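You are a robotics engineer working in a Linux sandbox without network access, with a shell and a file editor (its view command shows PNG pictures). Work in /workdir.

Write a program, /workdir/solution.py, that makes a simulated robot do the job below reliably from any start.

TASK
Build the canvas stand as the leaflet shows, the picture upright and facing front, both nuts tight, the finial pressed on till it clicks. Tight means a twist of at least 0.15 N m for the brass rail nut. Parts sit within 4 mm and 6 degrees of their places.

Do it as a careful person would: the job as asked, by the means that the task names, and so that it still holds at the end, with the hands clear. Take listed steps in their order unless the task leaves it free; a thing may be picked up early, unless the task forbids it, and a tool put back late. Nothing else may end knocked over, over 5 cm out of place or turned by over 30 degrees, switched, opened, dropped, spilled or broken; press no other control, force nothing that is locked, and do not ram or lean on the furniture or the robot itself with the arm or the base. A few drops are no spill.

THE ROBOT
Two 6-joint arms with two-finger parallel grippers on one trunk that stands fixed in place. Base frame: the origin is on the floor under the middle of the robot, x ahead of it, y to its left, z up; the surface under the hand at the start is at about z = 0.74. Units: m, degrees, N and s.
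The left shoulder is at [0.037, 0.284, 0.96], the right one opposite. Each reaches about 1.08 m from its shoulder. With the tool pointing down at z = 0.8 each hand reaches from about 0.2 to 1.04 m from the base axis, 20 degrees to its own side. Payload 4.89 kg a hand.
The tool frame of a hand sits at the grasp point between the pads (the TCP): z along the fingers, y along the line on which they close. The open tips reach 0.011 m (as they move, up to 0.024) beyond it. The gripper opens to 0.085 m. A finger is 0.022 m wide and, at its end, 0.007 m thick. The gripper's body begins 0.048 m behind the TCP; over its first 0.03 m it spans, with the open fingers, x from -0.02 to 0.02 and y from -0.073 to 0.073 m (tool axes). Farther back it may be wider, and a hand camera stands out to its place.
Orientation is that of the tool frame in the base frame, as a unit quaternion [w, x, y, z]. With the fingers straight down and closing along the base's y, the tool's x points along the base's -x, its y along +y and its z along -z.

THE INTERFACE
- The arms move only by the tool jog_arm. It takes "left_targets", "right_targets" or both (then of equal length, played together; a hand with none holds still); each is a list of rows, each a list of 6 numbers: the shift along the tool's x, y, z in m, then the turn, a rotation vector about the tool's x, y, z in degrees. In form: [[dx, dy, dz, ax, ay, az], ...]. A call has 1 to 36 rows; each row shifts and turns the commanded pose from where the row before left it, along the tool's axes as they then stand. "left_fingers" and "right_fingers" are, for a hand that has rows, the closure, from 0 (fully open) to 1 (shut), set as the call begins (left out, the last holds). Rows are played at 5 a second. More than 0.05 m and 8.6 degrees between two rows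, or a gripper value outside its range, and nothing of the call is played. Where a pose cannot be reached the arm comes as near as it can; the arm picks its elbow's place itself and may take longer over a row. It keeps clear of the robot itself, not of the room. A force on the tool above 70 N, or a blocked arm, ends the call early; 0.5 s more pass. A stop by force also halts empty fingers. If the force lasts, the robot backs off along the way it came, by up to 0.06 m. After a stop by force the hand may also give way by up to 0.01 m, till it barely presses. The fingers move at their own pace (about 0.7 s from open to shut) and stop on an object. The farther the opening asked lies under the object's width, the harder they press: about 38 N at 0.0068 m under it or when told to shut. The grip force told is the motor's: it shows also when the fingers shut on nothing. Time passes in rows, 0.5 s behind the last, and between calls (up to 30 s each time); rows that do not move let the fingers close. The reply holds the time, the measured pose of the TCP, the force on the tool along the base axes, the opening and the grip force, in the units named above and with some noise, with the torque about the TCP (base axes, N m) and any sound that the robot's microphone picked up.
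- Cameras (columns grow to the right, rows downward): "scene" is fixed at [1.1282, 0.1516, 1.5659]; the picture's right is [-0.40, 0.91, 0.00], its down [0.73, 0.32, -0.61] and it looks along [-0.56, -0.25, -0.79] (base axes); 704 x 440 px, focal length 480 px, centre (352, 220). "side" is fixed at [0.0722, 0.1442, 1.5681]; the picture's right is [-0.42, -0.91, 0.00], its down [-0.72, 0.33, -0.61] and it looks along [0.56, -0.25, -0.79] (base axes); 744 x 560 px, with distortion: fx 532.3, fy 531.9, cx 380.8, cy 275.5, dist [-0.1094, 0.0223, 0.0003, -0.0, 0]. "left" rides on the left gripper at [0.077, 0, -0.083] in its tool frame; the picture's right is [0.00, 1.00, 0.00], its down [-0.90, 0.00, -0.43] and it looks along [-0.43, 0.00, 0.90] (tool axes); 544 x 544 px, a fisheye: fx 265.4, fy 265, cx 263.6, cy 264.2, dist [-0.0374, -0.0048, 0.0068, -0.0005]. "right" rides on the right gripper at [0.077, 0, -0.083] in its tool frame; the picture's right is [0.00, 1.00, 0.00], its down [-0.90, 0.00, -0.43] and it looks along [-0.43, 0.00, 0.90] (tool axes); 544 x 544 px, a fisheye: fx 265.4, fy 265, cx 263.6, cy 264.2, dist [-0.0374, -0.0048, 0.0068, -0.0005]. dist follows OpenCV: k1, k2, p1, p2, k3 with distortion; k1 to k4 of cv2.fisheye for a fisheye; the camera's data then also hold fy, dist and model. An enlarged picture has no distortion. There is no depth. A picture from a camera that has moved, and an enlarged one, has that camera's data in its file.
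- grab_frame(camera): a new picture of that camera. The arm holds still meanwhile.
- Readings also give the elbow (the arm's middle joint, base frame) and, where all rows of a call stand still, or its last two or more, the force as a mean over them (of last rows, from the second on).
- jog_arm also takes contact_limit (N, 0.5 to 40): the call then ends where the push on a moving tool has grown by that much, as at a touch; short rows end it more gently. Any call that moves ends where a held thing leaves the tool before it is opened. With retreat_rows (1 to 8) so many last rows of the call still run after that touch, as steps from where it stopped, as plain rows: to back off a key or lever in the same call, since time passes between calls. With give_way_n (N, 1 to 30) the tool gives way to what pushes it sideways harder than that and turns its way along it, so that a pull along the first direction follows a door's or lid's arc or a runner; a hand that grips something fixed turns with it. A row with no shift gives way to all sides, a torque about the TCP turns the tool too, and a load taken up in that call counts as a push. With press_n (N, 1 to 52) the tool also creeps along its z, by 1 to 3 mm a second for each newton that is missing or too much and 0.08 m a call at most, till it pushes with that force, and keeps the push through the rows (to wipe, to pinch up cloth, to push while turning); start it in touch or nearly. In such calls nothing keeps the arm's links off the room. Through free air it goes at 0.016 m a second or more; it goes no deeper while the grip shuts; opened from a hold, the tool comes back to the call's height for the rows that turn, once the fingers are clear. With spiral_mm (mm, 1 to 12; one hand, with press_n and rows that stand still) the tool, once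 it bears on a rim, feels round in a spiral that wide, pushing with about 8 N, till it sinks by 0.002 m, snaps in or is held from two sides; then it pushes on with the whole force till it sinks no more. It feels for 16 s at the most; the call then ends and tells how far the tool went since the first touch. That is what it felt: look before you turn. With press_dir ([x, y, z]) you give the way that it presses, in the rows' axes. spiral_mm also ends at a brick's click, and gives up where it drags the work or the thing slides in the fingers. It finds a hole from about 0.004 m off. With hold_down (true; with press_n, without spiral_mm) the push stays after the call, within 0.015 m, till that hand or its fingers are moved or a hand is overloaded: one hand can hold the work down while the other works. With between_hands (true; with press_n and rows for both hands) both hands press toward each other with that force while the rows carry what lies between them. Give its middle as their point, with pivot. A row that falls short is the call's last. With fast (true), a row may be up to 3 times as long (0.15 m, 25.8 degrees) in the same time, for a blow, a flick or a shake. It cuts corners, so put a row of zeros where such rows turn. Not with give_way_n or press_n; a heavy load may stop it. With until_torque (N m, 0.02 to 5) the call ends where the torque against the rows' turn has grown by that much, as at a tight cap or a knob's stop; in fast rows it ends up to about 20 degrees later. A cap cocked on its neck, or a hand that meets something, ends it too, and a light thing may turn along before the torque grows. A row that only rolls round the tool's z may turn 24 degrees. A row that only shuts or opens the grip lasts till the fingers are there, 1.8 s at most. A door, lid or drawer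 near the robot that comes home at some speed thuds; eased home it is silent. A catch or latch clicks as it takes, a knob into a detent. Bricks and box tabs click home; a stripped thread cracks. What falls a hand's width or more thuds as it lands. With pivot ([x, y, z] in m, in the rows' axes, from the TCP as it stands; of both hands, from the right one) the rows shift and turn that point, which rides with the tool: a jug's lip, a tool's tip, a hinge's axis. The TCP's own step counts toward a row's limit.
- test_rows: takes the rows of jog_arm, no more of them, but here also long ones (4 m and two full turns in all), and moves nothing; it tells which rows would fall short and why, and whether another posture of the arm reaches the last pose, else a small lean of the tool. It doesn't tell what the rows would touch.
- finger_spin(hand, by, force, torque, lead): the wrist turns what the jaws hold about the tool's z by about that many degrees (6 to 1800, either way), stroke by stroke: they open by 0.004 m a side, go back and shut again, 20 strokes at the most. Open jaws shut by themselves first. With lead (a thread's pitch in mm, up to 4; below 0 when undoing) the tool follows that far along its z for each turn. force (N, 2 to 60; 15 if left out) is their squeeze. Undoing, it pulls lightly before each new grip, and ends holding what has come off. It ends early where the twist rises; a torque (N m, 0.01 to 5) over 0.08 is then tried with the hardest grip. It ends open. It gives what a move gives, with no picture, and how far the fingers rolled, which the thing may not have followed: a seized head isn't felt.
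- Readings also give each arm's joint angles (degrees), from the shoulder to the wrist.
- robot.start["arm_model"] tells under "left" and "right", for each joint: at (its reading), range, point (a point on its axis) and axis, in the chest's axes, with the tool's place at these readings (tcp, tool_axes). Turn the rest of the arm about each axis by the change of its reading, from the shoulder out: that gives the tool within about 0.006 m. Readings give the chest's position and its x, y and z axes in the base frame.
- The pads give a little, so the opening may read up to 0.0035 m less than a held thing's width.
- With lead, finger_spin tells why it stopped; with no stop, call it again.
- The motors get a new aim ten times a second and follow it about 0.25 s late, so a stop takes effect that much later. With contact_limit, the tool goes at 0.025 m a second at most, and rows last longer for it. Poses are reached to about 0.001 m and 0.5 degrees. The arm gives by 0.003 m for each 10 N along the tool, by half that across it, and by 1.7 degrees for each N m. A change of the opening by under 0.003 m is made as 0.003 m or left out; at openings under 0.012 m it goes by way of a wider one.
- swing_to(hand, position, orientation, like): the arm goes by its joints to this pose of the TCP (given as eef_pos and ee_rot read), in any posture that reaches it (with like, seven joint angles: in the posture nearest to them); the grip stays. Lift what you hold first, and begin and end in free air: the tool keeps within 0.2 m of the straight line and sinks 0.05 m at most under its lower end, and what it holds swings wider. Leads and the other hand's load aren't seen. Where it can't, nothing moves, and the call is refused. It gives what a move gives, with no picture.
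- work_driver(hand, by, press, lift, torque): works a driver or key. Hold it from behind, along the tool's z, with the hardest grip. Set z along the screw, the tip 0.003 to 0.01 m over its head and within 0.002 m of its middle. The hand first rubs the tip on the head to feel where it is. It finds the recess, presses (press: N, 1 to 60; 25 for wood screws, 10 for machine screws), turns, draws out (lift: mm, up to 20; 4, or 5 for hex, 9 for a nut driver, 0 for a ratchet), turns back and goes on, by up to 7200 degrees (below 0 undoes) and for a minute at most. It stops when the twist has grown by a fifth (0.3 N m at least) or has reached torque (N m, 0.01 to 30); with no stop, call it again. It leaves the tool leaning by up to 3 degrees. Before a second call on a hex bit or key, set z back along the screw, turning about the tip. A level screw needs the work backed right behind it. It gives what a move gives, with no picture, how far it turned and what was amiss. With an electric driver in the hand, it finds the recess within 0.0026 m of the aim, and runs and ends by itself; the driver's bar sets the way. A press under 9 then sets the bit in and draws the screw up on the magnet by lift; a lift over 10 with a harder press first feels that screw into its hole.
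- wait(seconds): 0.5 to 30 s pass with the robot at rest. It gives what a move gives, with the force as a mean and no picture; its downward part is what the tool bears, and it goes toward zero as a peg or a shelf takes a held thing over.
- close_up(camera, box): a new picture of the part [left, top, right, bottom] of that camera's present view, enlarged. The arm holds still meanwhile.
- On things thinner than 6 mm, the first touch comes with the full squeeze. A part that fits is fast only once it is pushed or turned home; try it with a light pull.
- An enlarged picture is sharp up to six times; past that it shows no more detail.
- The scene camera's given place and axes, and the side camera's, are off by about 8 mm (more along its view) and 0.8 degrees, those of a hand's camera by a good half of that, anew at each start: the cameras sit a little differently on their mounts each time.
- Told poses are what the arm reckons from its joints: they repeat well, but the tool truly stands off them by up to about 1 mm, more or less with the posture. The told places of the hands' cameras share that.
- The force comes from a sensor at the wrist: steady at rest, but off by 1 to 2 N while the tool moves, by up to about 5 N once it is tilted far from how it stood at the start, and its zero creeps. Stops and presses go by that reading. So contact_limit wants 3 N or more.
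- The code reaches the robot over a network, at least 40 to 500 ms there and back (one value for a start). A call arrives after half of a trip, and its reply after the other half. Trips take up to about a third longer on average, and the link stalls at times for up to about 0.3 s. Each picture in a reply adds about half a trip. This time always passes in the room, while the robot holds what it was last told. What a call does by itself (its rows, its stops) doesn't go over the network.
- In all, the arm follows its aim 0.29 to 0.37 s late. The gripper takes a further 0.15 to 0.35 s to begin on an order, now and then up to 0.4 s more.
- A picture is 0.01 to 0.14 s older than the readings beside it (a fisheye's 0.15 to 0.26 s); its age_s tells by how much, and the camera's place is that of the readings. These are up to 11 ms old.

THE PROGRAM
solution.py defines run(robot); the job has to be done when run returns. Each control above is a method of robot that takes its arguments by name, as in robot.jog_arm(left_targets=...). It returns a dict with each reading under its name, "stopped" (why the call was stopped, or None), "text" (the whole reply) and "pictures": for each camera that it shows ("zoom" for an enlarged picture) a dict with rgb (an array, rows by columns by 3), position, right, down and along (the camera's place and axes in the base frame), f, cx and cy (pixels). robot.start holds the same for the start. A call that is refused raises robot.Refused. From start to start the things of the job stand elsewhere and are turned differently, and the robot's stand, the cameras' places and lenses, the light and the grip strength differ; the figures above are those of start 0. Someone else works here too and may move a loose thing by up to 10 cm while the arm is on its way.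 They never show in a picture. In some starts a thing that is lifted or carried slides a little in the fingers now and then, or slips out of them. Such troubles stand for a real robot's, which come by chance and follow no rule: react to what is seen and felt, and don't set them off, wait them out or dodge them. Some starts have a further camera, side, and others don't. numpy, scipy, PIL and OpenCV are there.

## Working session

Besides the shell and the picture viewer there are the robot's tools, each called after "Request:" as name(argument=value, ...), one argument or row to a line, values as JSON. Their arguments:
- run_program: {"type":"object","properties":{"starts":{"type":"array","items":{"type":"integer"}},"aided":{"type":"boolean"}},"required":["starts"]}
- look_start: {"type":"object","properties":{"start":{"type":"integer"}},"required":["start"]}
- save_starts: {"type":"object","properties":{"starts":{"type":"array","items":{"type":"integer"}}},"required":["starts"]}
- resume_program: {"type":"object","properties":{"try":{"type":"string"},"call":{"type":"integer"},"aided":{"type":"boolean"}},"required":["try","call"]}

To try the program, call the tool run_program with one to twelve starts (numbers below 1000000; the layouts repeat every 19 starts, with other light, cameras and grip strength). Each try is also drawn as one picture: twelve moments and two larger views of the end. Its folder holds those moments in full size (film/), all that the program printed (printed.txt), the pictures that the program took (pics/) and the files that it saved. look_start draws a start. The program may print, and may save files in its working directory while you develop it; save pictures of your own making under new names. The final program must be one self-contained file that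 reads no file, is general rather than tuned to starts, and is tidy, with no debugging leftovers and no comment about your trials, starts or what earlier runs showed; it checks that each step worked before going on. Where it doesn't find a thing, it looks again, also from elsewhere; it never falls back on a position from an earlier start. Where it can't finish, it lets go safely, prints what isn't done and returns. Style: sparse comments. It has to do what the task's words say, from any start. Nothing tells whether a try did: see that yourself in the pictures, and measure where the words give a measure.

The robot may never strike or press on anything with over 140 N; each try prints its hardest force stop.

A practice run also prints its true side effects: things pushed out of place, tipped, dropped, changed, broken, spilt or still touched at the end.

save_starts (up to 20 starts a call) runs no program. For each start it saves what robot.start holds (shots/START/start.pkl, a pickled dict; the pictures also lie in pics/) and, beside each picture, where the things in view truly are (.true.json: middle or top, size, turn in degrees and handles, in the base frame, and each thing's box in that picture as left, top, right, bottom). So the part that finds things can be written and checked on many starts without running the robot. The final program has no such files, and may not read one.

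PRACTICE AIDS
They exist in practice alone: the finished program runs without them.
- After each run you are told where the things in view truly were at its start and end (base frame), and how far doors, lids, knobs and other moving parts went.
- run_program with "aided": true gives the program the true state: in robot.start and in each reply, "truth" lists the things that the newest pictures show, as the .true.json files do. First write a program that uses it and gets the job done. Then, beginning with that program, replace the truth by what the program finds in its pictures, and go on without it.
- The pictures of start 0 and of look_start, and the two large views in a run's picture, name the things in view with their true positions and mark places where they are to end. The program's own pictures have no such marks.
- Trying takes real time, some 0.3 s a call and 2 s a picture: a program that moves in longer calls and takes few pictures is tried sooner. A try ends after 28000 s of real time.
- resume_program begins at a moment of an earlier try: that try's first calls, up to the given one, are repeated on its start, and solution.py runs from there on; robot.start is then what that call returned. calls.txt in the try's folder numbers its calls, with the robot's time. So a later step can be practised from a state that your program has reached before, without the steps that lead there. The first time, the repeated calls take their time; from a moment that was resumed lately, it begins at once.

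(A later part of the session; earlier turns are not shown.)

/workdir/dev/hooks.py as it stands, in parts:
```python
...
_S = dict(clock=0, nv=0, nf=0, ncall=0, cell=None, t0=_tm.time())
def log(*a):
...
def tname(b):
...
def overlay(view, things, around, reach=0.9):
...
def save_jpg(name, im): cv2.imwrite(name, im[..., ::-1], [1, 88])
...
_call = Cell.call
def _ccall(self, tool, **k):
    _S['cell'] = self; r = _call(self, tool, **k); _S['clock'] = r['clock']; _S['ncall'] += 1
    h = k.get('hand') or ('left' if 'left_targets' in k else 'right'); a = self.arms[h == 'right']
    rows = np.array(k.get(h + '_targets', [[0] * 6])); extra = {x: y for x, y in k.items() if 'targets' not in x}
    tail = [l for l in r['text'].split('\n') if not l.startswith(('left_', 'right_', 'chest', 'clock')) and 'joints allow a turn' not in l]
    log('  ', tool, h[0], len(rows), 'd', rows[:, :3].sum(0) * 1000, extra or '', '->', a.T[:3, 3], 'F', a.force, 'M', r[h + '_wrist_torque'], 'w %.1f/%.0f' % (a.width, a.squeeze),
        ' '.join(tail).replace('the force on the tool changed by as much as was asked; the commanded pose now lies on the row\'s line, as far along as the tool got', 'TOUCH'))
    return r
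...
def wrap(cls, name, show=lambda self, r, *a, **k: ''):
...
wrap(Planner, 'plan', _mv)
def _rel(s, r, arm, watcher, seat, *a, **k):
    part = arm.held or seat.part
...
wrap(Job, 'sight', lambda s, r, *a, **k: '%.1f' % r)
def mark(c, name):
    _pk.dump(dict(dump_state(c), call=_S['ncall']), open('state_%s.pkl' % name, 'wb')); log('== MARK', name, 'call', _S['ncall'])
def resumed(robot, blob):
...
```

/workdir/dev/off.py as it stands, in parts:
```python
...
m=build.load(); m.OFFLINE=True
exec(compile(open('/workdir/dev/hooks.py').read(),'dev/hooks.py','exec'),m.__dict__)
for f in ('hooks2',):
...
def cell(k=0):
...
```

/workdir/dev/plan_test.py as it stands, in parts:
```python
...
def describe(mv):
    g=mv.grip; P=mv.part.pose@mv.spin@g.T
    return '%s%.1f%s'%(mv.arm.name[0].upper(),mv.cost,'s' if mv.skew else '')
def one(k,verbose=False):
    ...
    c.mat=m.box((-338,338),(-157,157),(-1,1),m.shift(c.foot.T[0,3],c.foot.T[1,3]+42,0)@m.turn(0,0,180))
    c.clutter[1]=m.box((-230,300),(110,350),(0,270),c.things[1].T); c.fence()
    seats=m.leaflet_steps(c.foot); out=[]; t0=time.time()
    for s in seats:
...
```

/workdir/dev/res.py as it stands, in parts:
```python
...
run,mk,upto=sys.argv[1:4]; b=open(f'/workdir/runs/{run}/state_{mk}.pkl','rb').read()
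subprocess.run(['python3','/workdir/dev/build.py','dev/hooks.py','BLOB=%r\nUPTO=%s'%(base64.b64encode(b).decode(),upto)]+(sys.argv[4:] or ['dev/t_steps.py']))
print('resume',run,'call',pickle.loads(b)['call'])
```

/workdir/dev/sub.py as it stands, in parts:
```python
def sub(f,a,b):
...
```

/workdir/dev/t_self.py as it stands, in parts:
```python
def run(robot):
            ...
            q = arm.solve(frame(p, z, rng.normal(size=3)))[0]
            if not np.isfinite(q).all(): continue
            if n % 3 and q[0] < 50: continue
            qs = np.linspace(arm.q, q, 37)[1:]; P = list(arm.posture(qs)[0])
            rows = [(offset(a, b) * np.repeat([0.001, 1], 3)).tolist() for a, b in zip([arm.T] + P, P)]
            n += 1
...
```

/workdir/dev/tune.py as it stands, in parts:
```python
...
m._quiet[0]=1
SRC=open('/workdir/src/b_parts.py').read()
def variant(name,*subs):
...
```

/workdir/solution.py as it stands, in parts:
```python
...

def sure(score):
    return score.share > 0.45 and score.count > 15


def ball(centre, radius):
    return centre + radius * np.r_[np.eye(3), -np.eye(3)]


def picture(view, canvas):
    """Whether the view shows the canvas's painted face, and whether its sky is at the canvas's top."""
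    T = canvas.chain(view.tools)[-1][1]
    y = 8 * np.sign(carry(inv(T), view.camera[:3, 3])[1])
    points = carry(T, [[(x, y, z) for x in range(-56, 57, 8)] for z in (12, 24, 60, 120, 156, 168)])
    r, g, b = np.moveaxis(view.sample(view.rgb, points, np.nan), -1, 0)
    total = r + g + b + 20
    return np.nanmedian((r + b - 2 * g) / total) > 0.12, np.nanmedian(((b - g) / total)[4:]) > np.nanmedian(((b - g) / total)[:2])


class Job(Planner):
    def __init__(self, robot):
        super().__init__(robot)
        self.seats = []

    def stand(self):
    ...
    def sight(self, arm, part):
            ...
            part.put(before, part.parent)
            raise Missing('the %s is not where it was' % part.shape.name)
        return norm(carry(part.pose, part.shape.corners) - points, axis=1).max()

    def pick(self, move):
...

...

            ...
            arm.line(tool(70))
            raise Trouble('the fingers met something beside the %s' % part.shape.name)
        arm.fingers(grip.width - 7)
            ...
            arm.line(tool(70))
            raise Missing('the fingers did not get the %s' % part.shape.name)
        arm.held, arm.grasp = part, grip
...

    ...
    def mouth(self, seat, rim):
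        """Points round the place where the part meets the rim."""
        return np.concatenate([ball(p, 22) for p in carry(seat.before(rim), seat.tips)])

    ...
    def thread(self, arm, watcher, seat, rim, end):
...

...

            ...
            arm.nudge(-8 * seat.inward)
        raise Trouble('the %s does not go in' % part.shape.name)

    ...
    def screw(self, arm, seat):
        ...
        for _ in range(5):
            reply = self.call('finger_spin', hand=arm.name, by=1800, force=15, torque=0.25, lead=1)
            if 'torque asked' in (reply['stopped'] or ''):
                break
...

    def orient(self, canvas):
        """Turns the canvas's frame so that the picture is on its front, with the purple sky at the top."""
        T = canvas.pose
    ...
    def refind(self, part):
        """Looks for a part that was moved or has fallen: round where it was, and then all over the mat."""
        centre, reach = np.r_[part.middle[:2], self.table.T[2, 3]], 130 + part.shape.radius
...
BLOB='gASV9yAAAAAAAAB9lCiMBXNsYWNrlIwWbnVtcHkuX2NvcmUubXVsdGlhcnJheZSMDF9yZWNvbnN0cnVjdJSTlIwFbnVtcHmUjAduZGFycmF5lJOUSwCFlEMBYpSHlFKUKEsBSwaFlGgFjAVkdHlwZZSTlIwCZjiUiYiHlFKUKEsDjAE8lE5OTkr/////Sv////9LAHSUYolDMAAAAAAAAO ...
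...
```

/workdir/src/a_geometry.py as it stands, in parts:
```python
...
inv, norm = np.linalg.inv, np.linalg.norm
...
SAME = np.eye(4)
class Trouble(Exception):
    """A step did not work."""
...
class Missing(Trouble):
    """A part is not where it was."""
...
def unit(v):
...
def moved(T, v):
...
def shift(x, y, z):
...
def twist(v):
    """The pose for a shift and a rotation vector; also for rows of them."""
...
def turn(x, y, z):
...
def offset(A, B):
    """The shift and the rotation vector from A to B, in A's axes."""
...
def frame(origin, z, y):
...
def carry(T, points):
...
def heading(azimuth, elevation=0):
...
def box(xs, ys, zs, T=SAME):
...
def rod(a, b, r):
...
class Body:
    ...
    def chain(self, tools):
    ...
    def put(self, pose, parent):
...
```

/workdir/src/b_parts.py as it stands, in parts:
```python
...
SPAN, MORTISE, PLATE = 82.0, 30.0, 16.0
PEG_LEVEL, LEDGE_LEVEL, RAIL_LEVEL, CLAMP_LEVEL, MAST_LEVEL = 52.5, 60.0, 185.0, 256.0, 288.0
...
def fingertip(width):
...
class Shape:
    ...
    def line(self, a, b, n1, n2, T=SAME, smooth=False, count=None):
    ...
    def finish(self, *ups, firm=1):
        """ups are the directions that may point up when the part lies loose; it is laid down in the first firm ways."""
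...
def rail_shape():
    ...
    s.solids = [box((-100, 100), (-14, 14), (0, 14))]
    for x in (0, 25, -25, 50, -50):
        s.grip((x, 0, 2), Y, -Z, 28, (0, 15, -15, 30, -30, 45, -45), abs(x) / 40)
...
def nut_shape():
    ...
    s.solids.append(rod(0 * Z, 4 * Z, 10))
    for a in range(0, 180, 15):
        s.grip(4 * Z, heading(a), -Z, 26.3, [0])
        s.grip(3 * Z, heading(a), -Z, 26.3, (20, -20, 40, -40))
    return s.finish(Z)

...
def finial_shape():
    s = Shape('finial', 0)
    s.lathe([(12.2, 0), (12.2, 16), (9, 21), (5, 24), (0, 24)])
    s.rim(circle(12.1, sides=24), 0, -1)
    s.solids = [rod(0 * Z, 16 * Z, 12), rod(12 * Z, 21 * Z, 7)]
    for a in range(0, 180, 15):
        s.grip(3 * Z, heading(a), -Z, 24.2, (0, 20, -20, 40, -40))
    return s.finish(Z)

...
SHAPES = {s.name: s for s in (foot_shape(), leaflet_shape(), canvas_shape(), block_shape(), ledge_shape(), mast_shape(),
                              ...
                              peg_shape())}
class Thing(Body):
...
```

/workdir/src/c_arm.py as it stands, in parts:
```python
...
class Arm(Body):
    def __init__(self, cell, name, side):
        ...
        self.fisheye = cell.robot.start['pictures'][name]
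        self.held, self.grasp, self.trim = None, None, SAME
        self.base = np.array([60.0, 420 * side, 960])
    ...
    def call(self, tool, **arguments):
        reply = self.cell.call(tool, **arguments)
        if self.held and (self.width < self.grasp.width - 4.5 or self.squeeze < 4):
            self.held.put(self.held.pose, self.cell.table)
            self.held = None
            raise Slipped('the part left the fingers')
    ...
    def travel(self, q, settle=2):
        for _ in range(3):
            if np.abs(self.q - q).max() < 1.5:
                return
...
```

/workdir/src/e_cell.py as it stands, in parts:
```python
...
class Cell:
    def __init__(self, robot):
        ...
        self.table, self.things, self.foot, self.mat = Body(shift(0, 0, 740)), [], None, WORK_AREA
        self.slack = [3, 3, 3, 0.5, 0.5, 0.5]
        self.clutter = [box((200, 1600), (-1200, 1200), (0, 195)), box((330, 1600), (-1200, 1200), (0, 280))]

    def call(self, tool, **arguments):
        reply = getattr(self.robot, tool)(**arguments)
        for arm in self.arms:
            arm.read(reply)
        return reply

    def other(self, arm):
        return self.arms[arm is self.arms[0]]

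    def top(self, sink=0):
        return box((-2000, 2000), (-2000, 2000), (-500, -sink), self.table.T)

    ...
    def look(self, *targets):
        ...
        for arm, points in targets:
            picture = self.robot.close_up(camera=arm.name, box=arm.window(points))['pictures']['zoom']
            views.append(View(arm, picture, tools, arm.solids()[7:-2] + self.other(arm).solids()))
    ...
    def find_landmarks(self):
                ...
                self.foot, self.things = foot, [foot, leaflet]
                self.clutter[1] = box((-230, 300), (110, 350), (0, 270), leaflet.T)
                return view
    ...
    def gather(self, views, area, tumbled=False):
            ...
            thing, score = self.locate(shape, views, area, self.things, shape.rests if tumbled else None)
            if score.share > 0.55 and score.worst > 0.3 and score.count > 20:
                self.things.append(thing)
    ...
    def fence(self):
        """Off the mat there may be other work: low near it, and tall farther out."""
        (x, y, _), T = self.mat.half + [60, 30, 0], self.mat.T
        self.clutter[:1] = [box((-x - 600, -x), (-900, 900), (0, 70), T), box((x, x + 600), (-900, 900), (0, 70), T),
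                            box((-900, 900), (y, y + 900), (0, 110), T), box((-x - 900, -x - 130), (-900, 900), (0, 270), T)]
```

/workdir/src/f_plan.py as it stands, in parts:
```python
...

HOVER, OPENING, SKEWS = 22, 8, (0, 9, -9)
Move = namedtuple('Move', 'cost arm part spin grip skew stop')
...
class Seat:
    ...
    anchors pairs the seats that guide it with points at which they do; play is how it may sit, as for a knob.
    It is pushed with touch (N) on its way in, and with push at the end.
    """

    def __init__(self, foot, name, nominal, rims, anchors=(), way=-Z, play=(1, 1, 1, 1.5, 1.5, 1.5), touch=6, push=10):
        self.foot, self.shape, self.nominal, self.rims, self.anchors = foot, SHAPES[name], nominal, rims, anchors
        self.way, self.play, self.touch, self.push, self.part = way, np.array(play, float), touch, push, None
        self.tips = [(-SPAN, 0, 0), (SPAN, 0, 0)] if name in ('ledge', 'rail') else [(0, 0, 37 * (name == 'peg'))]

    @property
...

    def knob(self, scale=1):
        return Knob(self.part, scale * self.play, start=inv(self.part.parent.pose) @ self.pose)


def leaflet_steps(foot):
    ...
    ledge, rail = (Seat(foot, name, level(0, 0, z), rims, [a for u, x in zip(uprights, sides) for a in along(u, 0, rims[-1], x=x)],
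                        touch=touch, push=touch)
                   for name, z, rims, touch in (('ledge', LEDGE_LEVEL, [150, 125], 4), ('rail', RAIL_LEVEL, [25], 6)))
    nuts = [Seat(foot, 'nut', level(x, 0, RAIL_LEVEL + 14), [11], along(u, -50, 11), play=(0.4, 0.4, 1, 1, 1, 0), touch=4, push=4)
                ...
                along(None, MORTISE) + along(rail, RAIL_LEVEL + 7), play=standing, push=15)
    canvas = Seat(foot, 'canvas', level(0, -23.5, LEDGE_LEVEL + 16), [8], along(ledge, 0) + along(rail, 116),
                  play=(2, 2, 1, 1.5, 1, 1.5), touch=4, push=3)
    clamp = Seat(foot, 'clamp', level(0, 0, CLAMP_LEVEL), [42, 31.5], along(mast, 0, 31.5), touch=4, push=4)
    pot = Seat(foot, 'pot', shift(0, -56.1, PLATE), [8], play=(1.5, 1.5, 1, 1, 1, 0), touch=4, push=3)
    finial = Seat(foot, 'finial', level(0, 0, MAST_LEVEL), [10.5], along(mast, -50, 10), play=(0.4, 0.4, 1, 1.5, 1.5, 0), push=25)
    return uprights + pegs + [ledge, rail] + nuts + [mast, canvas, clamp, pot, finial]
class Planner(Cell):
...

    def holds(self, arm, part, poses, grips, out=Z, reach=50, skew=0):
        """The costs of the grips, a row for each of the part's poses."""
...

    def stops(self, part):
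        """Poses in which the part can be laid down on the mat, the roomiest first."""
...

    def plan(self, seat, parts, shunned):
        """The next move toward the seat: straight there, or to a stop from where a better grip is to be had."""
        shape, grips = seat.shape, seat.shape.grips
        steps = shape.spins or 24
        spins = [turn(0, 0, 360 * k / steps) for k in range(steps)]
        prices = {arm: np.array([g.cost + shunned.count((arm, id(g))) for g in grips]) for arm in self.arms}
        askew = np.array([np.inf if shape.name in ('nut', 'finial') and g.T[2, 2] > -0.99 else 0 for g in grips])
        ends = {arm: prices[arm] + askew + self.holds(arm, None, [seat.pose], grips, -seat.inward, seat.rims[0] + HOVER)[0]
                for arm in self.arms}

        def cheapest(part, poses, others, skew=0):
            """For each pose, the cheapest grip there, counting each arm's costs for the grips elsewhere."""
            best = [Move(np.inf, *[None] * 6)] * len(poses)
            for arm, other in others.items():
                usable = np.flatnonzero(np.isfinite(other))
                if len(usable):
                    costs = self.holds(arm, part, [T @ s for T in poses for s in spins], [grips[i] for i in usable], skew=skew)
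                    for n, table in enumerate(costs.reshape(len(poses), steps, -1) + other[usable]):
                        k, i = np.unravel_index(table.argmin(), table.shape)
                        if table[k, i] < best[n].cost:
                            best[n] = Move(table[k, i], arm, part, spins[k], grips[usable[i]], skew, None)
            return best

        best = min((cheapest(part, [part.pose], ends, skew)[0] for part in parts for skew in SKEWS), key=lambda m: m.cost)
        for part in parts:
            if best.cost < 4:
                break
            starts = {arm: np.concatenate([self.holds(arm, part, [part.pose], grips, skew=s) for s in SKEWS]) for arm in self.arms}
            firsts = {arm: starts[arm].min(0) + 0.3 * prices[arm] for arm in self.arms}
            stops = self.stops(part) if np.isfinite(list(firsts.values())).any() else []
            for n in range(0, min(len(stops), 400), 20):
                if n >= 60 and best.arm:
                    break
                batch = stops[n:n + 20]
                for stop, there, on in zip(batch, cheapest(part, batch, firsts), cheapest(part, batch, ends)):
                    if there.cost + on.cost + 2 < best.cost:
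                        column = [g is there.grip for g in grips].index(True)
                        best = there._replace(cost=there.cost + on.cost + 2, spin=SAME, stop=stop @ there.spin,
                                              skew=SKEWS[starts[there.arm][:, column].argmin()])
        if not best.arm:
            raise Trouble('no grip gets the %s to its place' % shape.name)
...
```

```bash
cd /workdir; python3 - <<'E'
import sys; sys.path.insert(0,'dev')
from sub import sub
f='src/b_parts.py'
sub(f,"[(12.2, 0), (12.2, 16), (9, 21), (5, 24), (0, 24)]","[(12.1, 0), (12.1, 16.5), (9.5, 21.5), (5, 23.5), (0, 24)]")
sub(f,"s.solids = [rod(0 * Z, 16 * Z, 12), rod(12 * Z, 21 * Z, 7)]","s.solids = [rod(0 * Z, 16.5 * Z, 12.1), rod(12 * Z, 22.5 * Z, 7.2)]")
sub(f,"""        s.grip(3 * Z, heading(a), -Z, 24.2, (0, 20, -20, 40, -40))
    return s.finish(Z)""","""        s.grip(3 * Z, heading(a), -Z, 24.2, (0, 20, -20, 40, -40))
    return s.finish(Z, X)""")
sub(f,"""    for a in range(0, 180, 15):
        s.grip(20 * Z, heading(a), -Z, 45, (0, 20, -20, 40, -40))
    return s.finish(Z)""","""    for a in range(0, 180, 10):
        s.grip(25 * Z, heading(a), -Z, 45, (0, 20, -20, 40, -40))
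        s.grip(38 * Z, heading(a), -Z, 45, (0, 10, -10), 0.5)
    return s.finish(Z, X)""")
sub(f,"""        s.grip(3 * Z, heading(a), -Z, 26.3, (20, -20, 40, -40))
    return s.finish(Z)""","""        s.grip(3 * Z, heading(a), -Z, 26.3, (20, -20, 40, -40))
    return s.finish(Z, X, -Z)""")
sub(f,"for x in (0, 25, -25, 50, -50):","for x in (0, 25, -25, 50, -50, 75, -75):")

f='src/d_vision.py'
s=open(f).read()
s+='''

def sure(score):
    return score.share > 0.5 and score.count > 18


def refit(views, knobs, around, starts=()):
    """Fits the first knob's thing from where it is, and, unless that is plainly right, from other starts too."""
    knob, thing = knobs[0], knobs[0].body
    begin, results = [k.body.T for k in knobs], []
    leaps = [thing.T @ knob.pivot @ twist(s * v) @ inv(knob.pivot) for v in np.diag(knob.sigma)[knob.sigma > 1.4] for s in (2, -2)]
    for n, start in enumerate([thing.T, *starts, *leaps]):
        for k, T in zip(knobs, [start] + begin[1:]):
            k.body.T = T
        score = fit(views, [thing], knobs, around)[thing]
        results.append((score.share + 0.3 * min(score.worst, 0.5) + 0.05 * (n == 0), score, [k.body.T for k in knobs]))
        if score.share > 0.7 and score.worst > 0.5:
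            break
    _, score, ends = max(results, key=lambda r: r[0])
    for k, T in zip(knobs, ends if sure(score) else begin):
        k.body.T = T
    return score
'''
open(f,'w').write(s)

f='src/c_arm.py'
sub(f,"""        reply = self.cell.call(tool, **arguments)
        if self.held and""","""        reply = self.cell.call(tool, **arguments)
        if self.held and reply['stopped'] and 'contact_limit' not in arguments:
            self.cell.call('wait', seconds=0.5)
        if self.held and""")
sub(f,"""        for _ in range(3):
            if np.abs(self.q - q).max() < 1.5:""","""        if not np.isfinite(q).all():
            raise Trouble('a place is beyond the %s arm' % self.name)
        for _ in range(3):
            if np.abs(self.q - q).max() < 1.5:""")
sub(f,"self.held, self.grasp, self.trim = None, None, SAME","self.held, self.grasp, self.source, self.trim = None, None, None, SAME")

f='src/e_cell.py'
sub(f,"""        reply = getattr(self.robot, tool)(**arguments)
        for arm in self.arms:
            arm.read(reply)
        return reply
""","""        try:
            reply = getattr(self.robot, tool)(**arguments)
        except self.robot.Refused as refusal:
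            raise Trouble('the robot refused a call: %s' % refusal)
        self.snaps += 'heard' in reply['text'] and 'snap' in reply['text']
        if 'clock' in reply and tool != 'close_up':
            for arm in self.arms:
                arm.read(reply)
        return reply
""".replace("'clock' in reply and ",""))
sub(f,"picture = self.robot.close_up(camera=arm.name, box=arm.window(points))['pictures']['zoom']","picture = self.call('close_up', camera=arm.name, box=arm.window(points))['pictures']['zoom']")
sub(f,"        self.slack = [3, 3, 3, 0.5, 0.5, 0.5]\n","        self.slack, self.snaps = [3, 3, 3, 0.5, 0.5, 0.5], 0\n")
sub(f,"""            if score.share > 0.55 and score.worst > 0.3 and score.count > 20:""","""            if score.share > 0.55 and score.worst > 0.3 and score.count > 20:""")
sub(f,"""        (x, y, _), T = self.mat.half + [60, 30, 0], self.mat.T
        self.clutter[:1] = [box((-x - 600, -x), (-900, 900), (0, 70), T), box((x, x + 600), (-900, 900), (0, 70), T),
                            box((-900, 900), (y, y + 900), (0, 110), T), box((-x - 900, -x - 130), (-900, 900), (0, 270), T)]""",
"""        T, reach = self.mat.T, self.mat.half + [60, 30, 0]
        parts = [carry(inv(self.table.T @ T) @ t.pose, t.shape.corners) for t in self.things if t.shape.name in LOOSE]
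        points = np.concatenate([[reach, -reach]] + [p + s * np.array([45, 25, 0]) for p in parts for s in (1, -1)])
        (x0, _, _), (x1, y, _) = points.min(0), points.max(0)
        self.clutter[1:] = [box((x0 - 600, x0), (-900, 900), (0, 70), T), box((x1, x1 + 600), (-900, 900), (0, 70), T),
                            box((-900, 900), (y, y + 900), (0, 110), T), box((x0 - 900, x0 - 130), (-900, 900), (0, 270), T)]""")
sub(f,"self.clutter = [box((200, 1600), (-1200, 1200), (0, 195)), box((330, 1600), (-1200, 1200), (0, 280))]","self.clutter = [box((330, 1600), (-1200, 1200), (0, 280)), box((200, 1600), (-1200, 1200), (0, 195))]")
sub(f,"self.clutter[1] = box((-230, 300)","self.clutter[0] = box((-230, 300)")
sub('dev/plan_test.py',"c.clutter[1]=m.box((-230,300),(110,350),(0,270),c.things[1].T); c.fence()\n    seats=m.leaflet_steps(c.foot); out","c.clutter[0]=m.box((-230,300),(110,350),(0,270),c.things[1].T); c.fence()\n    seats=m.leaflet_steps(c.foot); out")
sub('dev/plan_test.py',"c.clutter[1]=","c.clutter[0]=")

f='src/f_plan.py'
sub(f,"HOVER, OPENING, SKEWS = 22, 8, (0, 9, -9)","HOVER, LIFT, OPENING, SKEWS = 22, 55, 8, (0, 8, -8, 13, -13, 18, -18)")
sub(f,'''    It is pushed with touch (N) on its way in, and with push at the end.
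    """

    def __init__(self, foot, name, nominal, rims, anchors=(), way=-Z, play=(1, 1, 1, 1.5, 1.5, 1.5), touch=6, push=10):
        self.foot, self.shape, self.nominal, self.rims, self.anchors = foot, SHAPES[name], nominal, rims, anchors
        self.way, self.play, self.touch, self.push, self.part = way, np.array(play, float), touch, push, None
        self.tips = [(-SPAN, 0, 0), (SPAN, 0, 0)] if name in ('ledge', 'rail') else [(0, 0, 37 * (name == 'peg'))]
''','''    It is pushed with touch (N) on its way in, and with push at the end; let go, it sinks and tips forward by sag.
    """

    def __init__(self, foot, name, nominal, rims, anchors=(), way=-Z, play=(1, 1, 1, 1.5, 1.5, 1.5), touch=6, push=10, sag=(0, 0)):
        self.foot, self.shape, self.nominal, self.rims, self.anchors = foot, SHAPES[name], nominal, rims, anchors
        self.way, self.play, self.touch, self.push, self.part = way, np.array(play, float), touch, push, None
        self.sag = twist((0, 0, -sag[0], sag[1], 0, 0))
        half = {'ledge': SPAN, 'rail': SPAN, 'canvas': 55}.get(name, 0)
        self.tips = [(x, 0, 37 * (name == 'peg')) for x in {-half, half}]
''')
sub(f,'''    def knob(self, scale=1):
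        return Knob(self.part, scale * self.play, start=inv(self.part.parent.pose) @ self.pose)
''','''    def knob(self, part, scale=1):
        return Knob(part, scale * self.play, start=inv(part.parent.pose) @ self.pose @ self.sag)

    def holds(self, part, reach=2.6):
        """Whether the part is home."""
        v = offset(self.pose @ self.sag, part.pose)
        return np.abs(v[:3]).max() < reach and norm(v[3:5 + bool(self.shape.spins)]) < 5.5
''')
sub(f,"""                        touch=touch, push=touch)
                   for name, z, rims, touch in (('ledge', LEDGE_LEVEL, [150, 125], 4), ('rail', RAIL_LEVEL, [25], 6)))""",
"""                        touch=touch, push=touch, sag=sag) for name, z, rims, touch, sag in (
        ('ledge', LEDGE_LEVEL, [150, 125], 4, (0.4, 3)), ('rail', RAIL_LEVEL, [25], 6, (-0.3, 0))))""")
sub(f,"level(0, -23.5, LEDGE_LEVEL + 16)","level(0, -22.8, LEDGE_LEVEL + 16)")
sub(f,"[42, 31.5], along(mast, 0, 31.5), touch=4, push=4)","[42, 32], along(mast, 0, 32), touch=4, push=3, sag=(2.2, -0.8))")
sub(f,"[10.5], along(mast, -50, 10), play=(0.4, 0.4, 1, 1.5, 1.5, 0), push=25)","[10], along(mast, -50, 10), play=(0.4, 0.4, 1, 1.5, 1.5, 0), push=22)")
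s=open(f).read()
a=s.index("    def holds(self, arm, part, poses"); b=s.index("    def stops(self, part):")
s=s[:a]+'''    def grip_costs(self, arm, part, poses, grips, out=Z, reach=LIFT):
        """A row of costs for each of the part's poses."""
        tools = (np.array(poses)[:, None] @ np.array([g.T for g in grips])).reshape(-1, 4, 4)
        widths = np.tile([g.width for g in grips], len(poses))
        _, first, back = np.unique(np.c_[tools.reshape(-1, 16), widths].round(2) + 0.0, True, True, axis=0)
        return self.access(arm, part, tools[first], widths[first], out, reach)[back].reshape(len(poses), -1)

    def skew_costs(self, arm, part, skew):
        """The costs of the grips on a lying part, leant so; both fingers have to get at its sides."""
        widths = np.array([g.width for g in part.shape.grips])
        tools = skewed(part.pose @ np.array([g.T for g in part.shape.grips]), widths, skew)
        bite = np.zeros(len(tools))
        for side in (1, -1) * bool(skew):
            tips = tools[:, :3, 3] + tools[:, :3, 1] * (side * (widths / 2 - 1))[:, None] + 24 * tools[:, :3, 2]
            bite[np.min([s.distance(tips) for s in part.solids()], 0) > 0] = np.inf
        return self.access(arm, part, tools, widths, Z, LIFT) + abs(skew) / 3 + bite

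'''+s[b:]
a=s.index("    def plan(self, seat, parts, shunned):")
s=s[:a]+'''    def plan(self, seat, parts, shunned):
        """The next move toward the seat: straight there, or to a stop from where a better grip is to be had."""
        shape, grips = seat.shape, seat.shape.grips
        steps = shape.spins or 36
        spins = [turn(0, 0, 360 * k / steps) for k in range(steps)]
        prices = {arm: np.array([g.cost + 2 * shunned.count((arm, id(g))) for g in grips]) for arm in self.arms}
        askew = np.array([np.inf if shape.name in ('nut', 'finial') and g.T[2, 2] > -0.99 else 0 for g in grips])
        ends = {arm: prices[arm] + askew + self.grip_costs(arm, None, [seat.pose], grips, -seat.inward, seat.rims[0] + HOVER)[0]
                for arm in self.arms}
        if not np.isfinite(list(ends.values())).any():
            raise Trouble('no hand gets to the place of the %s' % shape.name)

        def cheapest(part, poses, others):
            """For each pose, the cheapest grip there, counting each arm's costs for the grips elsewhere."""
            best = [Move(np.inf, *[None] * 6)] * len(poses)
            for arm, other in others.items():
                usable = np.flatnonzero(np.isfinite(other))
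                if len(usable):
                    costs = self.grip_costs(arm, part, [T @ s for T in poses for s in spins], [grips[i] for i in usable])
                    for n, table in enumerate(costs.reshape(len(poses), steps, -1) + other[usable]):
                        k, i = np.unravel_index(table.argmin(), table.shape)
                        if table[k, i] < best[n].cost:
                            best[n] = Move(table[k, i], arm, part, spins[k], grips[usable[i]], 0, None)
            return best

        best = min((cheapest(part, [part.pose], ends)[0] for part in parts), key=lambda m: m.cost)
        for part in parts:
            if best.cost < 4:
                break
            starts = {arm: np.array([self.skew_costs(arm, part, skew) for skew in SKEWS]) for arm in self.arms}
            firsts = {arm: starts[arm].min(0) + 0.3 * prices[arm] for arm in self.arms}
            stops = self.stops(part) if np.isfinite(list(firsts.values())).any() else []
            for n in range(0, min(len(stops), 400), 20):
                if n >= 60 and best.arm:
                    break
                batch = stops[n:n + 20]
                for stop, there, on in zip(batch, cheapest(part, batch, firsts), cheapest(part, batch, ends)):
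                    if there.cost + on.cost + 2 < best.cost:
                        column = [g is there.grip for g in grips].index(True)
                        best = there._replace(cost=there.cost + on.cost + 2, spin=SAME, stop=stop @ there.spin,
                                              skew=SKEWS[starts[there.arm][:, column].argmin()])
        if not best.arm:
            raise Trouble('no grip gets the %s to its place' % shape.name)
        return best
'''
s=s.replace("steps = shape.spins or 36","steps = shape.spins or 24")
open(f,'w').write(s)
sub('src/b_parts.py',"for a in range(0, 180, 10):\n        s.grip(25","for a in range(0, 180, 15):\n        s.grip(25")
E
sed -i "s/return '%s%.1f%s'%(mv.arm.name\[0\].upper(),mv.cost,'s' if mv.skew else '')/return '%s%.1f%s'%(mv.arm.name[0].upper(),mv.cost,'s%d'%mv.skew if mv.skew else '')/" dev/plan_test.py
cat > src/g_job.py <<'E'
# The job

IN_HAND = np.array([3, 0.6, 3, 0.4, 3, 0.4])
HOPS = [(0, 0), (0, 0), (0, 0.7), (0, -0.7), (1, 0), (-1, 0), (0, 1.4), (0, -1.4), (0, 0)]
NUT_TORQUE = 0.25


def ball(centre, radius):
    return centre + radius * np.r_[np.eye(3), -np.eye(3)]


def picture(view, canvas):
    """Whether the view shows the canvas's painted face, and whether its sky is at the canvas's top."""
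    T = canvas.chain(view.tools)[-1][1]
    y = 8 * np.sign(carry(inv(T), view.camera[:3, 3])[1])
    points = carry(T, [[(x, y, z) for x in range(-56, 57, 8)] for z in (12, 24, 60, 120, 156, 168)])
    r, g, b = np.moveaxis(view.sample(view.rgb, points, np.nan), -1, 0)
    total = r + g + b + 20
    return np.nanmedian((r + b - 2 * g) / total) > 0.12, np.nanmedian(((b - g) / total)[4:]) > np.nanmedian(((b - g) / total)[:2])


class Handler(Planner):
    """Picks loose parts up and lays them down."""

    def sight(self, arm, part):
        """Corrects a part's pose from the arm's camera."""
        views = self.look((arm, np.r_[carry(part.pose, part.shape.corners), ball(part.middle, 25)]))
        knob = lying(part, 4) if part.parent is self.table else Knob(part, [2, 2, 2, 2, 2, 2 * bool(part.shape.spins)])
        if not sure(refit(views, [knob], self.things)):
            start = spot(views, knob, [t for t in self.things if t is not part], 4)
            if not sure(refit(views, [knob], self.things, [start])):
                raise Missing('the %s is not where it was' % part.shape.name)

    def grasp(self, move):
        arm, part, grip = move.arm, move.part, move.grip

        def tool(back):
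            return skewed((part.pose @ move.spin @ grip.T)[None], np.array([grip.width]), move.skew)[0] @ shift(0, 0, -back)

        arm.fingers(grip.width + OPENING)
        self.go(arm, arm.solve(tool(70))[0])
        self.sight(arm, part)
        self.make_way(arm, arm.solve(tool(0)))
        try:
            if arm.line(tool(28), 5, 1, contact_limit=8):
                raise Missing('the fingers met something above the %s' % part.shape.name)
            self.sight(arm, part)
            arm.line(tool(-3 * bool(move.skew)), 4 - 2 * bool(move.skew), contact_limit=5)
            if offset(arm.T, tool(0))[2] > 3:
                raise Missing('the fingers met something beside the %s' % part.shape.name)
            arm.fingers(grip.width - 7)
            if not -3.6 < arm.width - grip.width < 2.5 + abs(move.skew) / 5 or arm.squeeze < 8:
                raise Missing('the fingers did not get the %s' % part.shape.name)
        except Missing:
            arm.fingers(grip.width + OPENING)
            arm.line(tool(70), 12)
            raise
        arm.held, arm.grasp, arm.source = part, grip, part.pose @ move.spin
        part.T, part.parent = inv(grip.T), arm

    def in_hand(self, arm, scale=1):
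        part = arm.held
        return Knob(part, IN_HAND * scale, inv(part.T) @ shift(0, 0, 10))

    def release(self, arm, parent):
        part, arm.held = arm.held, None
        part.put(part.pose, parent)
        self.withdraw(arm)

    def withdraw(self, arm):
        arm.fingers(arm.grasp.width + OPENING)
        arm.line(arm.T @ shift(0, 0, -70), 12, 1)

    def set_down(self, arm, pose):
        part = arm.held

        def tool(height):
            return moved(pose, height * Z) @ inv(part.T)

        self.go(arm, arm.solve(tool(LIFT))[0])
        refit(self.look((arm, carry(part.pose, part.shape.corners))), [self.in_hand(arm)], self.things)
        if not arm.line(tool(10), 5, contact_limit=5):
            arm.line(tool(-6), 1, contact_limit=3.5)
        self.release(arm, self.table)
        part.put(moved(pose, (part.middle - carry(pose, part.shape.middle)) * [1, 1, 0]), self.table)
        part.settle()

    def refind(self, part):
        """Looks for a part that was moved or has fallen: round where it was, and then all over the mat."""
        centre = np.r_[part.middle[:2], self.table.T[2, 3]]
        points, side = patch(centre, 130 + part.shape.radius), unit((centre - self.things[1].middle) * [1, 1, 0] + 150 * Z)
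        views = [self.inspect(points, (380, 330, 450), lambda ways, tools: 4 * (1 - ways @ unit(way)), aim=18) for way in (Z + side, Z)]
        self.things.remove(part)
        for thing in [t for t in self.things if t.shape.name in LOOSE and t.parent is self.table]:
            before = thing.T
            if sum(len(v.visible(thing, self.things)) for v in views) > 50:
                if fit(views, [thing], [lying(thing, 3)], self.things)[thing].share < 0.35:
                    self.things.remove(thing)
            thing.T = before
        self.gather(views, box((-140, 140), (-140, 140), (-1, 1), shift(*centre[:2], 0)), True)
        self.sweep(True)
        self.fence()


class Job(Handler):
    def __init__(self, robot):
        super().__init__(robot)
        self.seats, self.watcher = [], None

    def stand(self):
        return [self.foot] + [s.part for s in self.seats if s.part]

    def observe(self, views, knob, starts=(), play=2):
        """Corrects the poses of the knob's part and of the stand, and tells whether each was seen."""
        slack = [Knob(v.tools[v.arm], 2 * self.slack) for v in views if v.arm is not views[0].arm]
        found = sure(refit(views, [knob] + slack, self.things, starts))
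        knobs = [knob] * found + [lying(self.foot, play, 1, 0.2)] + [s.knob(s.part) for s in self.seats if s.part] + slack
        before = [k.body.T for k in knobs]
        scores = fit(views, [knob.body] * found + self.stand(), knobs, self.things)
        steady = any(sure(scores[t]) for t in self.stand())
        if not steady:
            for k, T in zip(knobs, before):
                k.body.T = T
        return found, steady

    def mouth(self, seat, rim, radius):
        """Points round the place where the part meets the rim."""
        return np.concatenate([ball(p, radius) for p in carry(seat.before(rim), seat.tips)])

    def post_watcher(self, arm, seat):
        """Brings the idle arm's camera to where it sees the first rim from another side."""
        rim, inward, edges = seat.rims[0], seat.inward, seat.shape.edges[:, :3]
        near = edges[norm(edges[:, None] - seat.tips, axis=2).min(1) < 22][:12]
        points = np.r_[self.mouth(seat, rim, 22), carry(seat.before(rim + 4), near)]
        tools = [seat.before(d) @ inv(arm.held.T) for d in (rim + 4, rim + HOVER, rim / 2, 0)]
        own = unit(carry(tools[0], MOUNT[:3, 3]) - points.mean(0))

        def wish(ways, _):
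            return 3 * (ways @ own) ** 2 + 4 * np.abs(ways @ inward + 0.4)

        watcher, far = self.other(arm), 170 + np.ptp(points, axis=0).max() * 0.6
        try:
            postures = arm.solve(tools + [tools[-1] @ shift(0, 0, -70)])
            postures = postures[np.isfinite(postures).all(1)]
            watcher.travel(self.vantage([watcher], points, (far, 1.3 * far, 1.7 * far), wish, [arm.held], postures)[1])
            self.watcher = watcher
        except Trouble:
            self.watcher = None

    def measure(self, arm, seat, rim, radius=40):
        part, points = arm.held, self.mouth(seat, rim, radius)
        views = self.look((arm, np.r_[points, carry(part.pose, part.shape.corners)]), *[(self.watcher, points)] * bool(self.watcher))
        return self.observe(views, self.in_hand(arm), play=radius / 25)

    def approach(self, arm, seat):
        """Brings the held part up to the seat's first rim."""
        part, rim = arm.held, seat.rims[0]
        self.go(arm, arm.solve(seat.hover @ inv(part.T))[0])
        self.post_watcher(arm, seat)
        arm.line(seat.hover @ inv(part.T))
        if not self.measure(arm, seat, rim, 80)[1]:
            raise Trouble('the stand is not where it was')
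        tools, widths = (seat.pose @ inv(part.T))[None], np.array([arm.grasp.width])
        slid = norm(offset(inv(part.T), arm.grasp.T)) > 4
        if slid and not np.isfinite(self.access(arm, part, tools, widths, -seat.inward, rim + 12)[0]):
            raise Trouble('the %s has slid too far in the fingers' % part.shape.name)
        arm.line(seat.before(rim + 12) @ inv(part.T), 5, 1, contact_limit=seat.touch + 3)
        self.measure(arm, seat, rim)

    def thread(self, arm, seat, rim):
        """Gets the held part past the rim."""
        part = arm.held

        def tool(distance, hop):
            return seat.before(distance) @ shift(*hop, 0) @ inv(part.T)

        for hop in HOPS:
            arm.line(tool(rim + 4, hop), 3, 1, contact_limit=seat.touch + 3)
            self.measure(arm, seat, rim)
            if seat.distance(part) < rim + 9:
                arm.line(tool(rim + 2, hop), 2)
                arm.nudge((seat.distance(part) - max(rim - 6, 0)) * seat.inward, 1, contact_limit=seat.touch)
                if seat.distance(part) < rim - 3:
                    return
            arm.nudge(-7 * seat.inward)
        raise Trouble('the %s does not go in' % part.shape.name)

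    def press(self, arm, seat, force):
        arm.nudge((seat.distance(arm.held) + 5 + force / 1.8) * seat.inward, 2, contact_limit=force)

    def push_home(self, arm, seat):
        part = arm.held
        for more in (0, 2, 4):
            self.press(arm, seat, seat.push + more)
            self.measure(arm, seat, 0)
            aside = abs(offset(seat.pose, part.pose)[0])
            if seat.holds(part) and (seat.shape.name != 'canvas' or aside < 1.2):
                return
            arm.nudge(-5 * seat.inward)
            if seat.distance(part) > seat.rims[-1] + 2:
                self.thread(arm, seat, min(seat.rims, key=lambda rim: abs(rim + 5 - seat.distance(part))))
            else:
                arm.line(seat.before(seat.distance(part)) @ inv(part.T), 1, 1, contact_limit=seat.touch + 3)
        self.press(arm, seat, seat.push)

    def screw(self, arm, seat):
        """Turns the held nut down its stud till it is tight."""
        rolls = arm.solve([arm.T @ turn(0, 0, a) for a in range(0, 360, 20)])
        self.make_way(arm, rolls[np.isfinite(rolls).all(1)])
        self.watcher, nut, arm.held = None, arm.held, None
        nut.put(seat.before(np.clip(seat.distance(nut), 0, seat.rims[0])), self.foot)
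        for _ in range(7):
            coaxial = frame(carry(nut.pose, arm.grasp.T[:3, 3]), seat.inward, arm.T[:3, 1])
            if norm(offset(arm.T, coaxial)) > 1.5:
                arm.fingers(arm.grasp.width + OPENING)
                arm.line(coaxial, 2, 1, contact_limit=6)
            reply = self.call('finger_spin', hand=arm.name, by=900, force=15, torque=NUT_TORQUE, lead=1)
            if 'torque asked' in (reply['stopped'] or ''):
                self.withdraw(arm)
                return True
            self.observe(self.look((arm, ball(nut.middle, 40))), seat.knob(nut, np.array([2, 2, 4, 1, 1, 1])))
            nut.put(seat.before(np.clip(seat.distance(nut), 0, seat.rims[0])), self.foot)
        self.withdraw(arm)
        return False

    def click(self, arm, seat, snaps):
        """Presses the finial on till it is heard to snap: in the grip first, then with shut fingers on its top."""
        for force in (seat.push, seat.push + 10):
            if self.snaps == snaps:
                self.press(arm, seat, force)
        self.release(arm, self.foot)
        if self.snaps == snaps:
            arm.fingers(0)
            above = frame(carry(seat.pose, (24 + fingertip(0) + 14) * Z), seat.inward, arm.T[:3, 1])
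            arm.line(above, 5, 1, contact_limit=8)
            arm.nudge(45 * seat.inward, 2, contact_limit=40)
            arm.line(above @ shift(0, 0, -30), 12)
            arm.fingers(arm.grasp.width + OPENING)
        return self.snaps > snaps

    def insert(self, arm, seat):
        """Takes the held part home, lets go of it, and tells whether it is fast."""
        part, snaps = arm.held, self.snaps
        for rim in seat.rims:
            if seat.distance(part) > rim - 3:
                self.thread(arm, seat, rim)
        if seat.shape.name == 'nut':
            return self.screw(arm, seat)
        if seat.shape.name == 'finial':
            return self.click(arm, seat, snaps)
        self.push_home(arm, seat)
        self.release(arm, self.foot)
        return True

    def find_on_seat(self, seat, part, views=()):
        """Looks for the part in its seat or on the way there, from elsewhere too if need be."""
        before, points = part.pose, np.r_[self.mouth(seat, 0, 40), carry(seat.pose, seat.shape.corners)]
        starts = [inv(self.foot.pose) @ seat.before(d) for d in np.arange(0, seat.rims[0] + 8, 6)]
        part.put(part.pose, self.foot)
        for way in (None, Z - self.foot.pose[:3, 1], Z + 0.5 * self.foot.pose[:3, 0]):
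            if way is not None:
                views = [self.inspect(points, 150 + seat.shape.radius * np.array([1.2, 1.8, 2.6]),
                                      lambda ways, tools: 4 * (1 - ways @ unit(way)), ignore=[part])]
            if views and self.observe(views, seat.knob(part, 3), starts)[0]:
                return True
        part.put(before, self.foot)
        return False

    def regrip(self, seat, part, shunned):
        """Takes hold of a part that is on the stand but not home."""
        grips = [g for g in part.shape.grips if part.shape.name not in ('nut', 'finial') or g.T[2, 2] < -0.99]
        moves = [Move(cost + g.cost + 2 * shunned.count((arm, id(g))), arm, part, SAME, g, 0, None) for arm in self.arms
                 for cost, g in zip(self.grip_costs(arm, part, [part.pose, seat.pose], grips, -seat.inward, 10).sum(0), grips)]
        move = min(moves, key=lambda m: m.cost)
        if not np.isfinite(move.cost):
            raise Trouble('no hand gets at the %s on the stand' % part.shape.name)
        return move

    def orient(self, canvas):
        """Turns the canvas's frame so that the picture is on its front, with the purple sky at the top."""
        T = canvas.pose
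        first = np.sign((self.foot.middle - canvas.middle) @ T[:3, 1] + 1e3 * T[2, 1])
        for side in (first, -first):
            normal = unit(side * T[:3, 1] + 0.7 * Z)
            view = self.inspect(carry(T, canvas.shape.corners), (300, 360, 430), lambda ways, tools: 4 * (1 - ways @ normal),
                                ignore=[canvas])
            if not sure(refit([view], [lying(canvas, 4)], self.things)):
                raise Missing('the canvas is not where it was')
            shown, upright = picture(view, canvas)
            if shown:
                behind = carry(inv(canvas.pose), view.camera[:3, 3])[1] > 0
                canvas.T = canvas.T @ shift(*canvas.shape.middle) @ turn(0, 180 * (not upright), 0) @ turn(0, 0, 180 * behind)
                canvas.T = canvas.T @ shift(*-canvas.shape.middle)
                canvas.settle()
                return
        raise Trouble('no picture shows on the canvas')

    def find_stand(self):
        view = self.inspect(patch(self.foot.middle, 260), (450, 400, 520), ignore=self.stand(), aim=18)
        if not sure(refit([view], [lying(self.foot, 3)], self.things)):
            area = box((-130, 130), (-130, 130), (-1, 1), self.foot.T)
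            foot, score = self.locate(self.foot.shape, [view], area, [t for t in self.things if t not in self.stand()], pitch=6)
            if score.share > 0.4 and score.worst > 0.25:
                self.foot.T = foot.T

    def unload(self, seat):
        """Takes a held part off the stand and back to where it came from; failing that, lets go of it low."""
        for arm in [a for a in self.arms if a.held]:
            part = arm.held
            astray = norm(part.pose[:3, 3] - seat.before(seat.distance(part))[:3, 3])
            try:
                if astray < 12 and seat.distance(part) < seat.rims[0] + HOVER:
                    arm.nudge((seat.distance(part) - seat.rims[0] - HOVER) * seat.inward, 4, contact_limit=15)
                self.set_down(arm, arm.source)
            except Slipped:
                raise
            except Trouble:
                arm.nudge(-400 * Z, 5, contact_limit=5)
                self.release(arm, self.table)
                raise Missing('the %s could not be taken back' % part.shape.name)

    def attempt(self, seat, shunned):
        """One go at the seat, or one move toward it."""
        if seat.shape.name in self.missing():
            self.sweep(True)
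        parts = [t for t in self.things if t.shape is seat.shape and not t.seat]
        if not parts:
            raise Trouble('no %s was found' % seat.shape.name)
        self.busy = next((t for t in parts if t.parent is self.foot), parts[0])
        engaged = self.busy.parent is self.foot
        if seat.shape.name == 'canvas' and not engaged:
            self.orient(self.busy)
        move = self.regrip(seat, self.busy, shunned) if engaged else self.plan(seat, parts, shunned)
        arm, part, source = move.arm, move.part, move.arm.source
        self.busy, self.tried = part, (arm, id(move.grip))
        self.grasp(move)
        if engaged:
            arm.source = source
            self.post_watcher(arm, seat)
        else:
            arm.nudge(LIFT * Z, 12)
            if move.stop is not None:
                return self.set_down(arm, move.stop)
            self.approach(arm, seat)
        fast = self.insert(arm, seat)
        points = np.r_[self.mouth(seat, 0, 40), carry(seat.pose, seat.shape.corners)]
        if not self.find_on_seat(seat, part, self.look(*[(a, points) for a in (arm, self.watcher) if a])):
            raise Missing('the %s is not in its place' % part.shape.name)
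        if fast and seat.holds(part, 3):
            seat.part, part.seat = part, seat

    def recover(self, seat, trouble):
        """Frees the hands and finds out where things are."""
        part = self.busy
        try:
            self.unload(seat)
        except (Slipped, Missing) as worse:
            trouble = worse
        if isinstance(trouble, Slipped):
            arm = self.tried[0]
            arm.fingers(arm.grasp.width + OPENING)
            if arm.room(arm.solve(arm.T @ shift(0, 0, -60)), arm.outline(), self.obstacles(part))[0] > 0:
                arm.line(arm.T @ shift(0, 0, -60), 12)
            near = norm(part.pose[:3, 3] - seat.before(seat.distance(part))[:3, 3]) < 30
            if near and self.find_on_seat(seat, part):
                return
        if isinstance(trouble, (Slipped, Missing)):
            self.refind(part)
        else:
            self.find_stand()

    def step(self, seat):
        shunned, trouble, self.busy, self.tried = [], None, None, None
        for _ in range(10):
            try:
                if trouble:
                    self.recover(seat, trouble)
                trouble = None
                self.attempt(seat, shunned)
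            except Trouble as error:
                print('Trying again:', error)
                trouble = error
                if not isinstance(error, Slipped):
                    shunned.append(self.tried)
            if seat.part:
                return
        raise Trouble('the %s could not be fitted' % seat.shape.name)

    def review(self):
        """The seats whose parts are seen to be out of place."""
        points = np.concatenate([carry(t.pose, t.shape.corners) for t in self.stand()])
        views = [self.inspect(points, (330, 400, 480), lambda ways, tools: 4 * (1 - ways @ unit(self.foot.pose[:3, :3] @ way)),
                              ignore=self.stand()) for way in ((0.7, -1, 0.7), (-0.7, -1, 0.7))]
        knobs = [lying(self.foot, 3, 1, 0.2)] + [s.knob(s.part, 2) for s in self.seats]
        scores = fit(views, self.stand(), knobs + [Knob(views[1].tools[views[1].arm], 2 * self.slack)], self.things)
        return [s for s in self.seats if sure(scores[s.part]) and not s.holds(s.part, 4)
                or scores[s.part].share < 0.25 and sum(len(v.visible(s.part, self.things)) for v in views) > 40]

    def build(self):
        self.survey()
        self.seats = leaflet_steps(self.foot)
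        for seat in self.seats:
            self.step(seat)
        for seat in self.review():
            print('Not sure that the %s is still in its place.' % seat.shape.name)

    def stand_clear(self):
        for arm in self.arms:
            try:
                self.unload(next(s for s in self.seats if not s.part)) if arm.held else None
            except Trouble as trouble:
                print('While letting go:', trouble)
            try:
                self.go(arm, arm.rest)
            except Trouble as trouble:
                print('While drawing back:', trouble)


def run(robot):
    job = Job(robot)
    try:
        job.build()
        print('The canvas stand is built.')
    except Trouble as trouble:
        left = [s.shape.name for s in job.seats if not s.part] or LOOSE
        print('Stopped: %s. Not fitted: %s.' % (trouble, ', '.join(left)))
    job.stand_clear()
E
python3 - <<'E'
import sys; sys.path.insert(0,'/workdir/dev')
from sub import sub
f='/workdir/dev/hooks.py'
s=open(f).read()
a=s.index("def _rel(s, r"); b=s.index("def mark(c, name)")
s=s[:a]+'''def _rel(s, r, arm, seat, *a, **k):
    return '%s seat->part ' % (r,) + np.array2string(offset(seat.pose, arm.held.pose), precision=2) + ' slid %s foot %s' % (offset(arm.grasp.T, inv(arm.held.T)), s.foot.T[:3, 3])
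wrap(Job, 'measure', _rel)
wrap(Job, 'find_on_seat', lambda s, r, seat, part, *a: '%s %s seat->part %s holds %s' % (part.shape.name, r, np.array2string(offset(seat.pose, part.pose), precision=2), seat.holds(part, 3)))
wrap(Job, 'regrip', _mv)
wrap(Job, 'review', lambda s, r: str([x.shape.name for x in r]) + ''.join('\\n   %-8s seat %s foot %s' % (x.shape.name, offset(x.pose, x.part.pose), offset(s.foot.pose @ x.nominal, x.part.pose)) for x in s.seats))
for _n in ('grasp', 'set_down', 'thread', 'sight', 'refind', 'find_stand', 'unload', 'approach', 'orient', 'recover'): wrap(Job, _n)
for _n in ('screw', 'click'): wrap(Job, _n, lambda s, r, *a: str(r))
wrap(Arm, 'travel', lambda s, r, *a, **k: s.name)
_refit = refit
def refit(views, knobs, around, *a):
    t0 = _tm.process_time(); _quiet[0] += 1; t = knobs[0].body; before = t.T
    try: r = _refit(views, knobs, around, *a)
    finally: _quiet[0] -= 1
    log('refit', _S['nf'], 'views', [v.id for v in views], '%s(%.2f %.2f %d)' % (tname(t), *r), 'by', offset(before @ knobs[0].pivot, t.T @ knobs[0].pivot), '%.1fs' % (_tm.process_time() - t0))
    if _LOG and (not sure(r) or len(knobs) == 1):
        for v in views: save_jpg('f%03d_%03d.jpg' % (_S['nf'], v.id), overlay(v, [t], around))
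    _S['nf'] += 1
    return r
_step = Job.step
def _jstep(self, seat):
    k = self.seats.index(seat)
    if seat.part: return
    if k >= globals().get('UPTO', 99): raise Trouble('dev stop')
    if k == 0: mark(self, 0)
    _step(self, seat); mark(self, k + 1)
Job.step = _jstep
_print = print
def print(*a):
    log('PRINT', *a); _print('[%d c%d]' % (_S['clock'], _S['ncall']), *a)
'''+s[b:]
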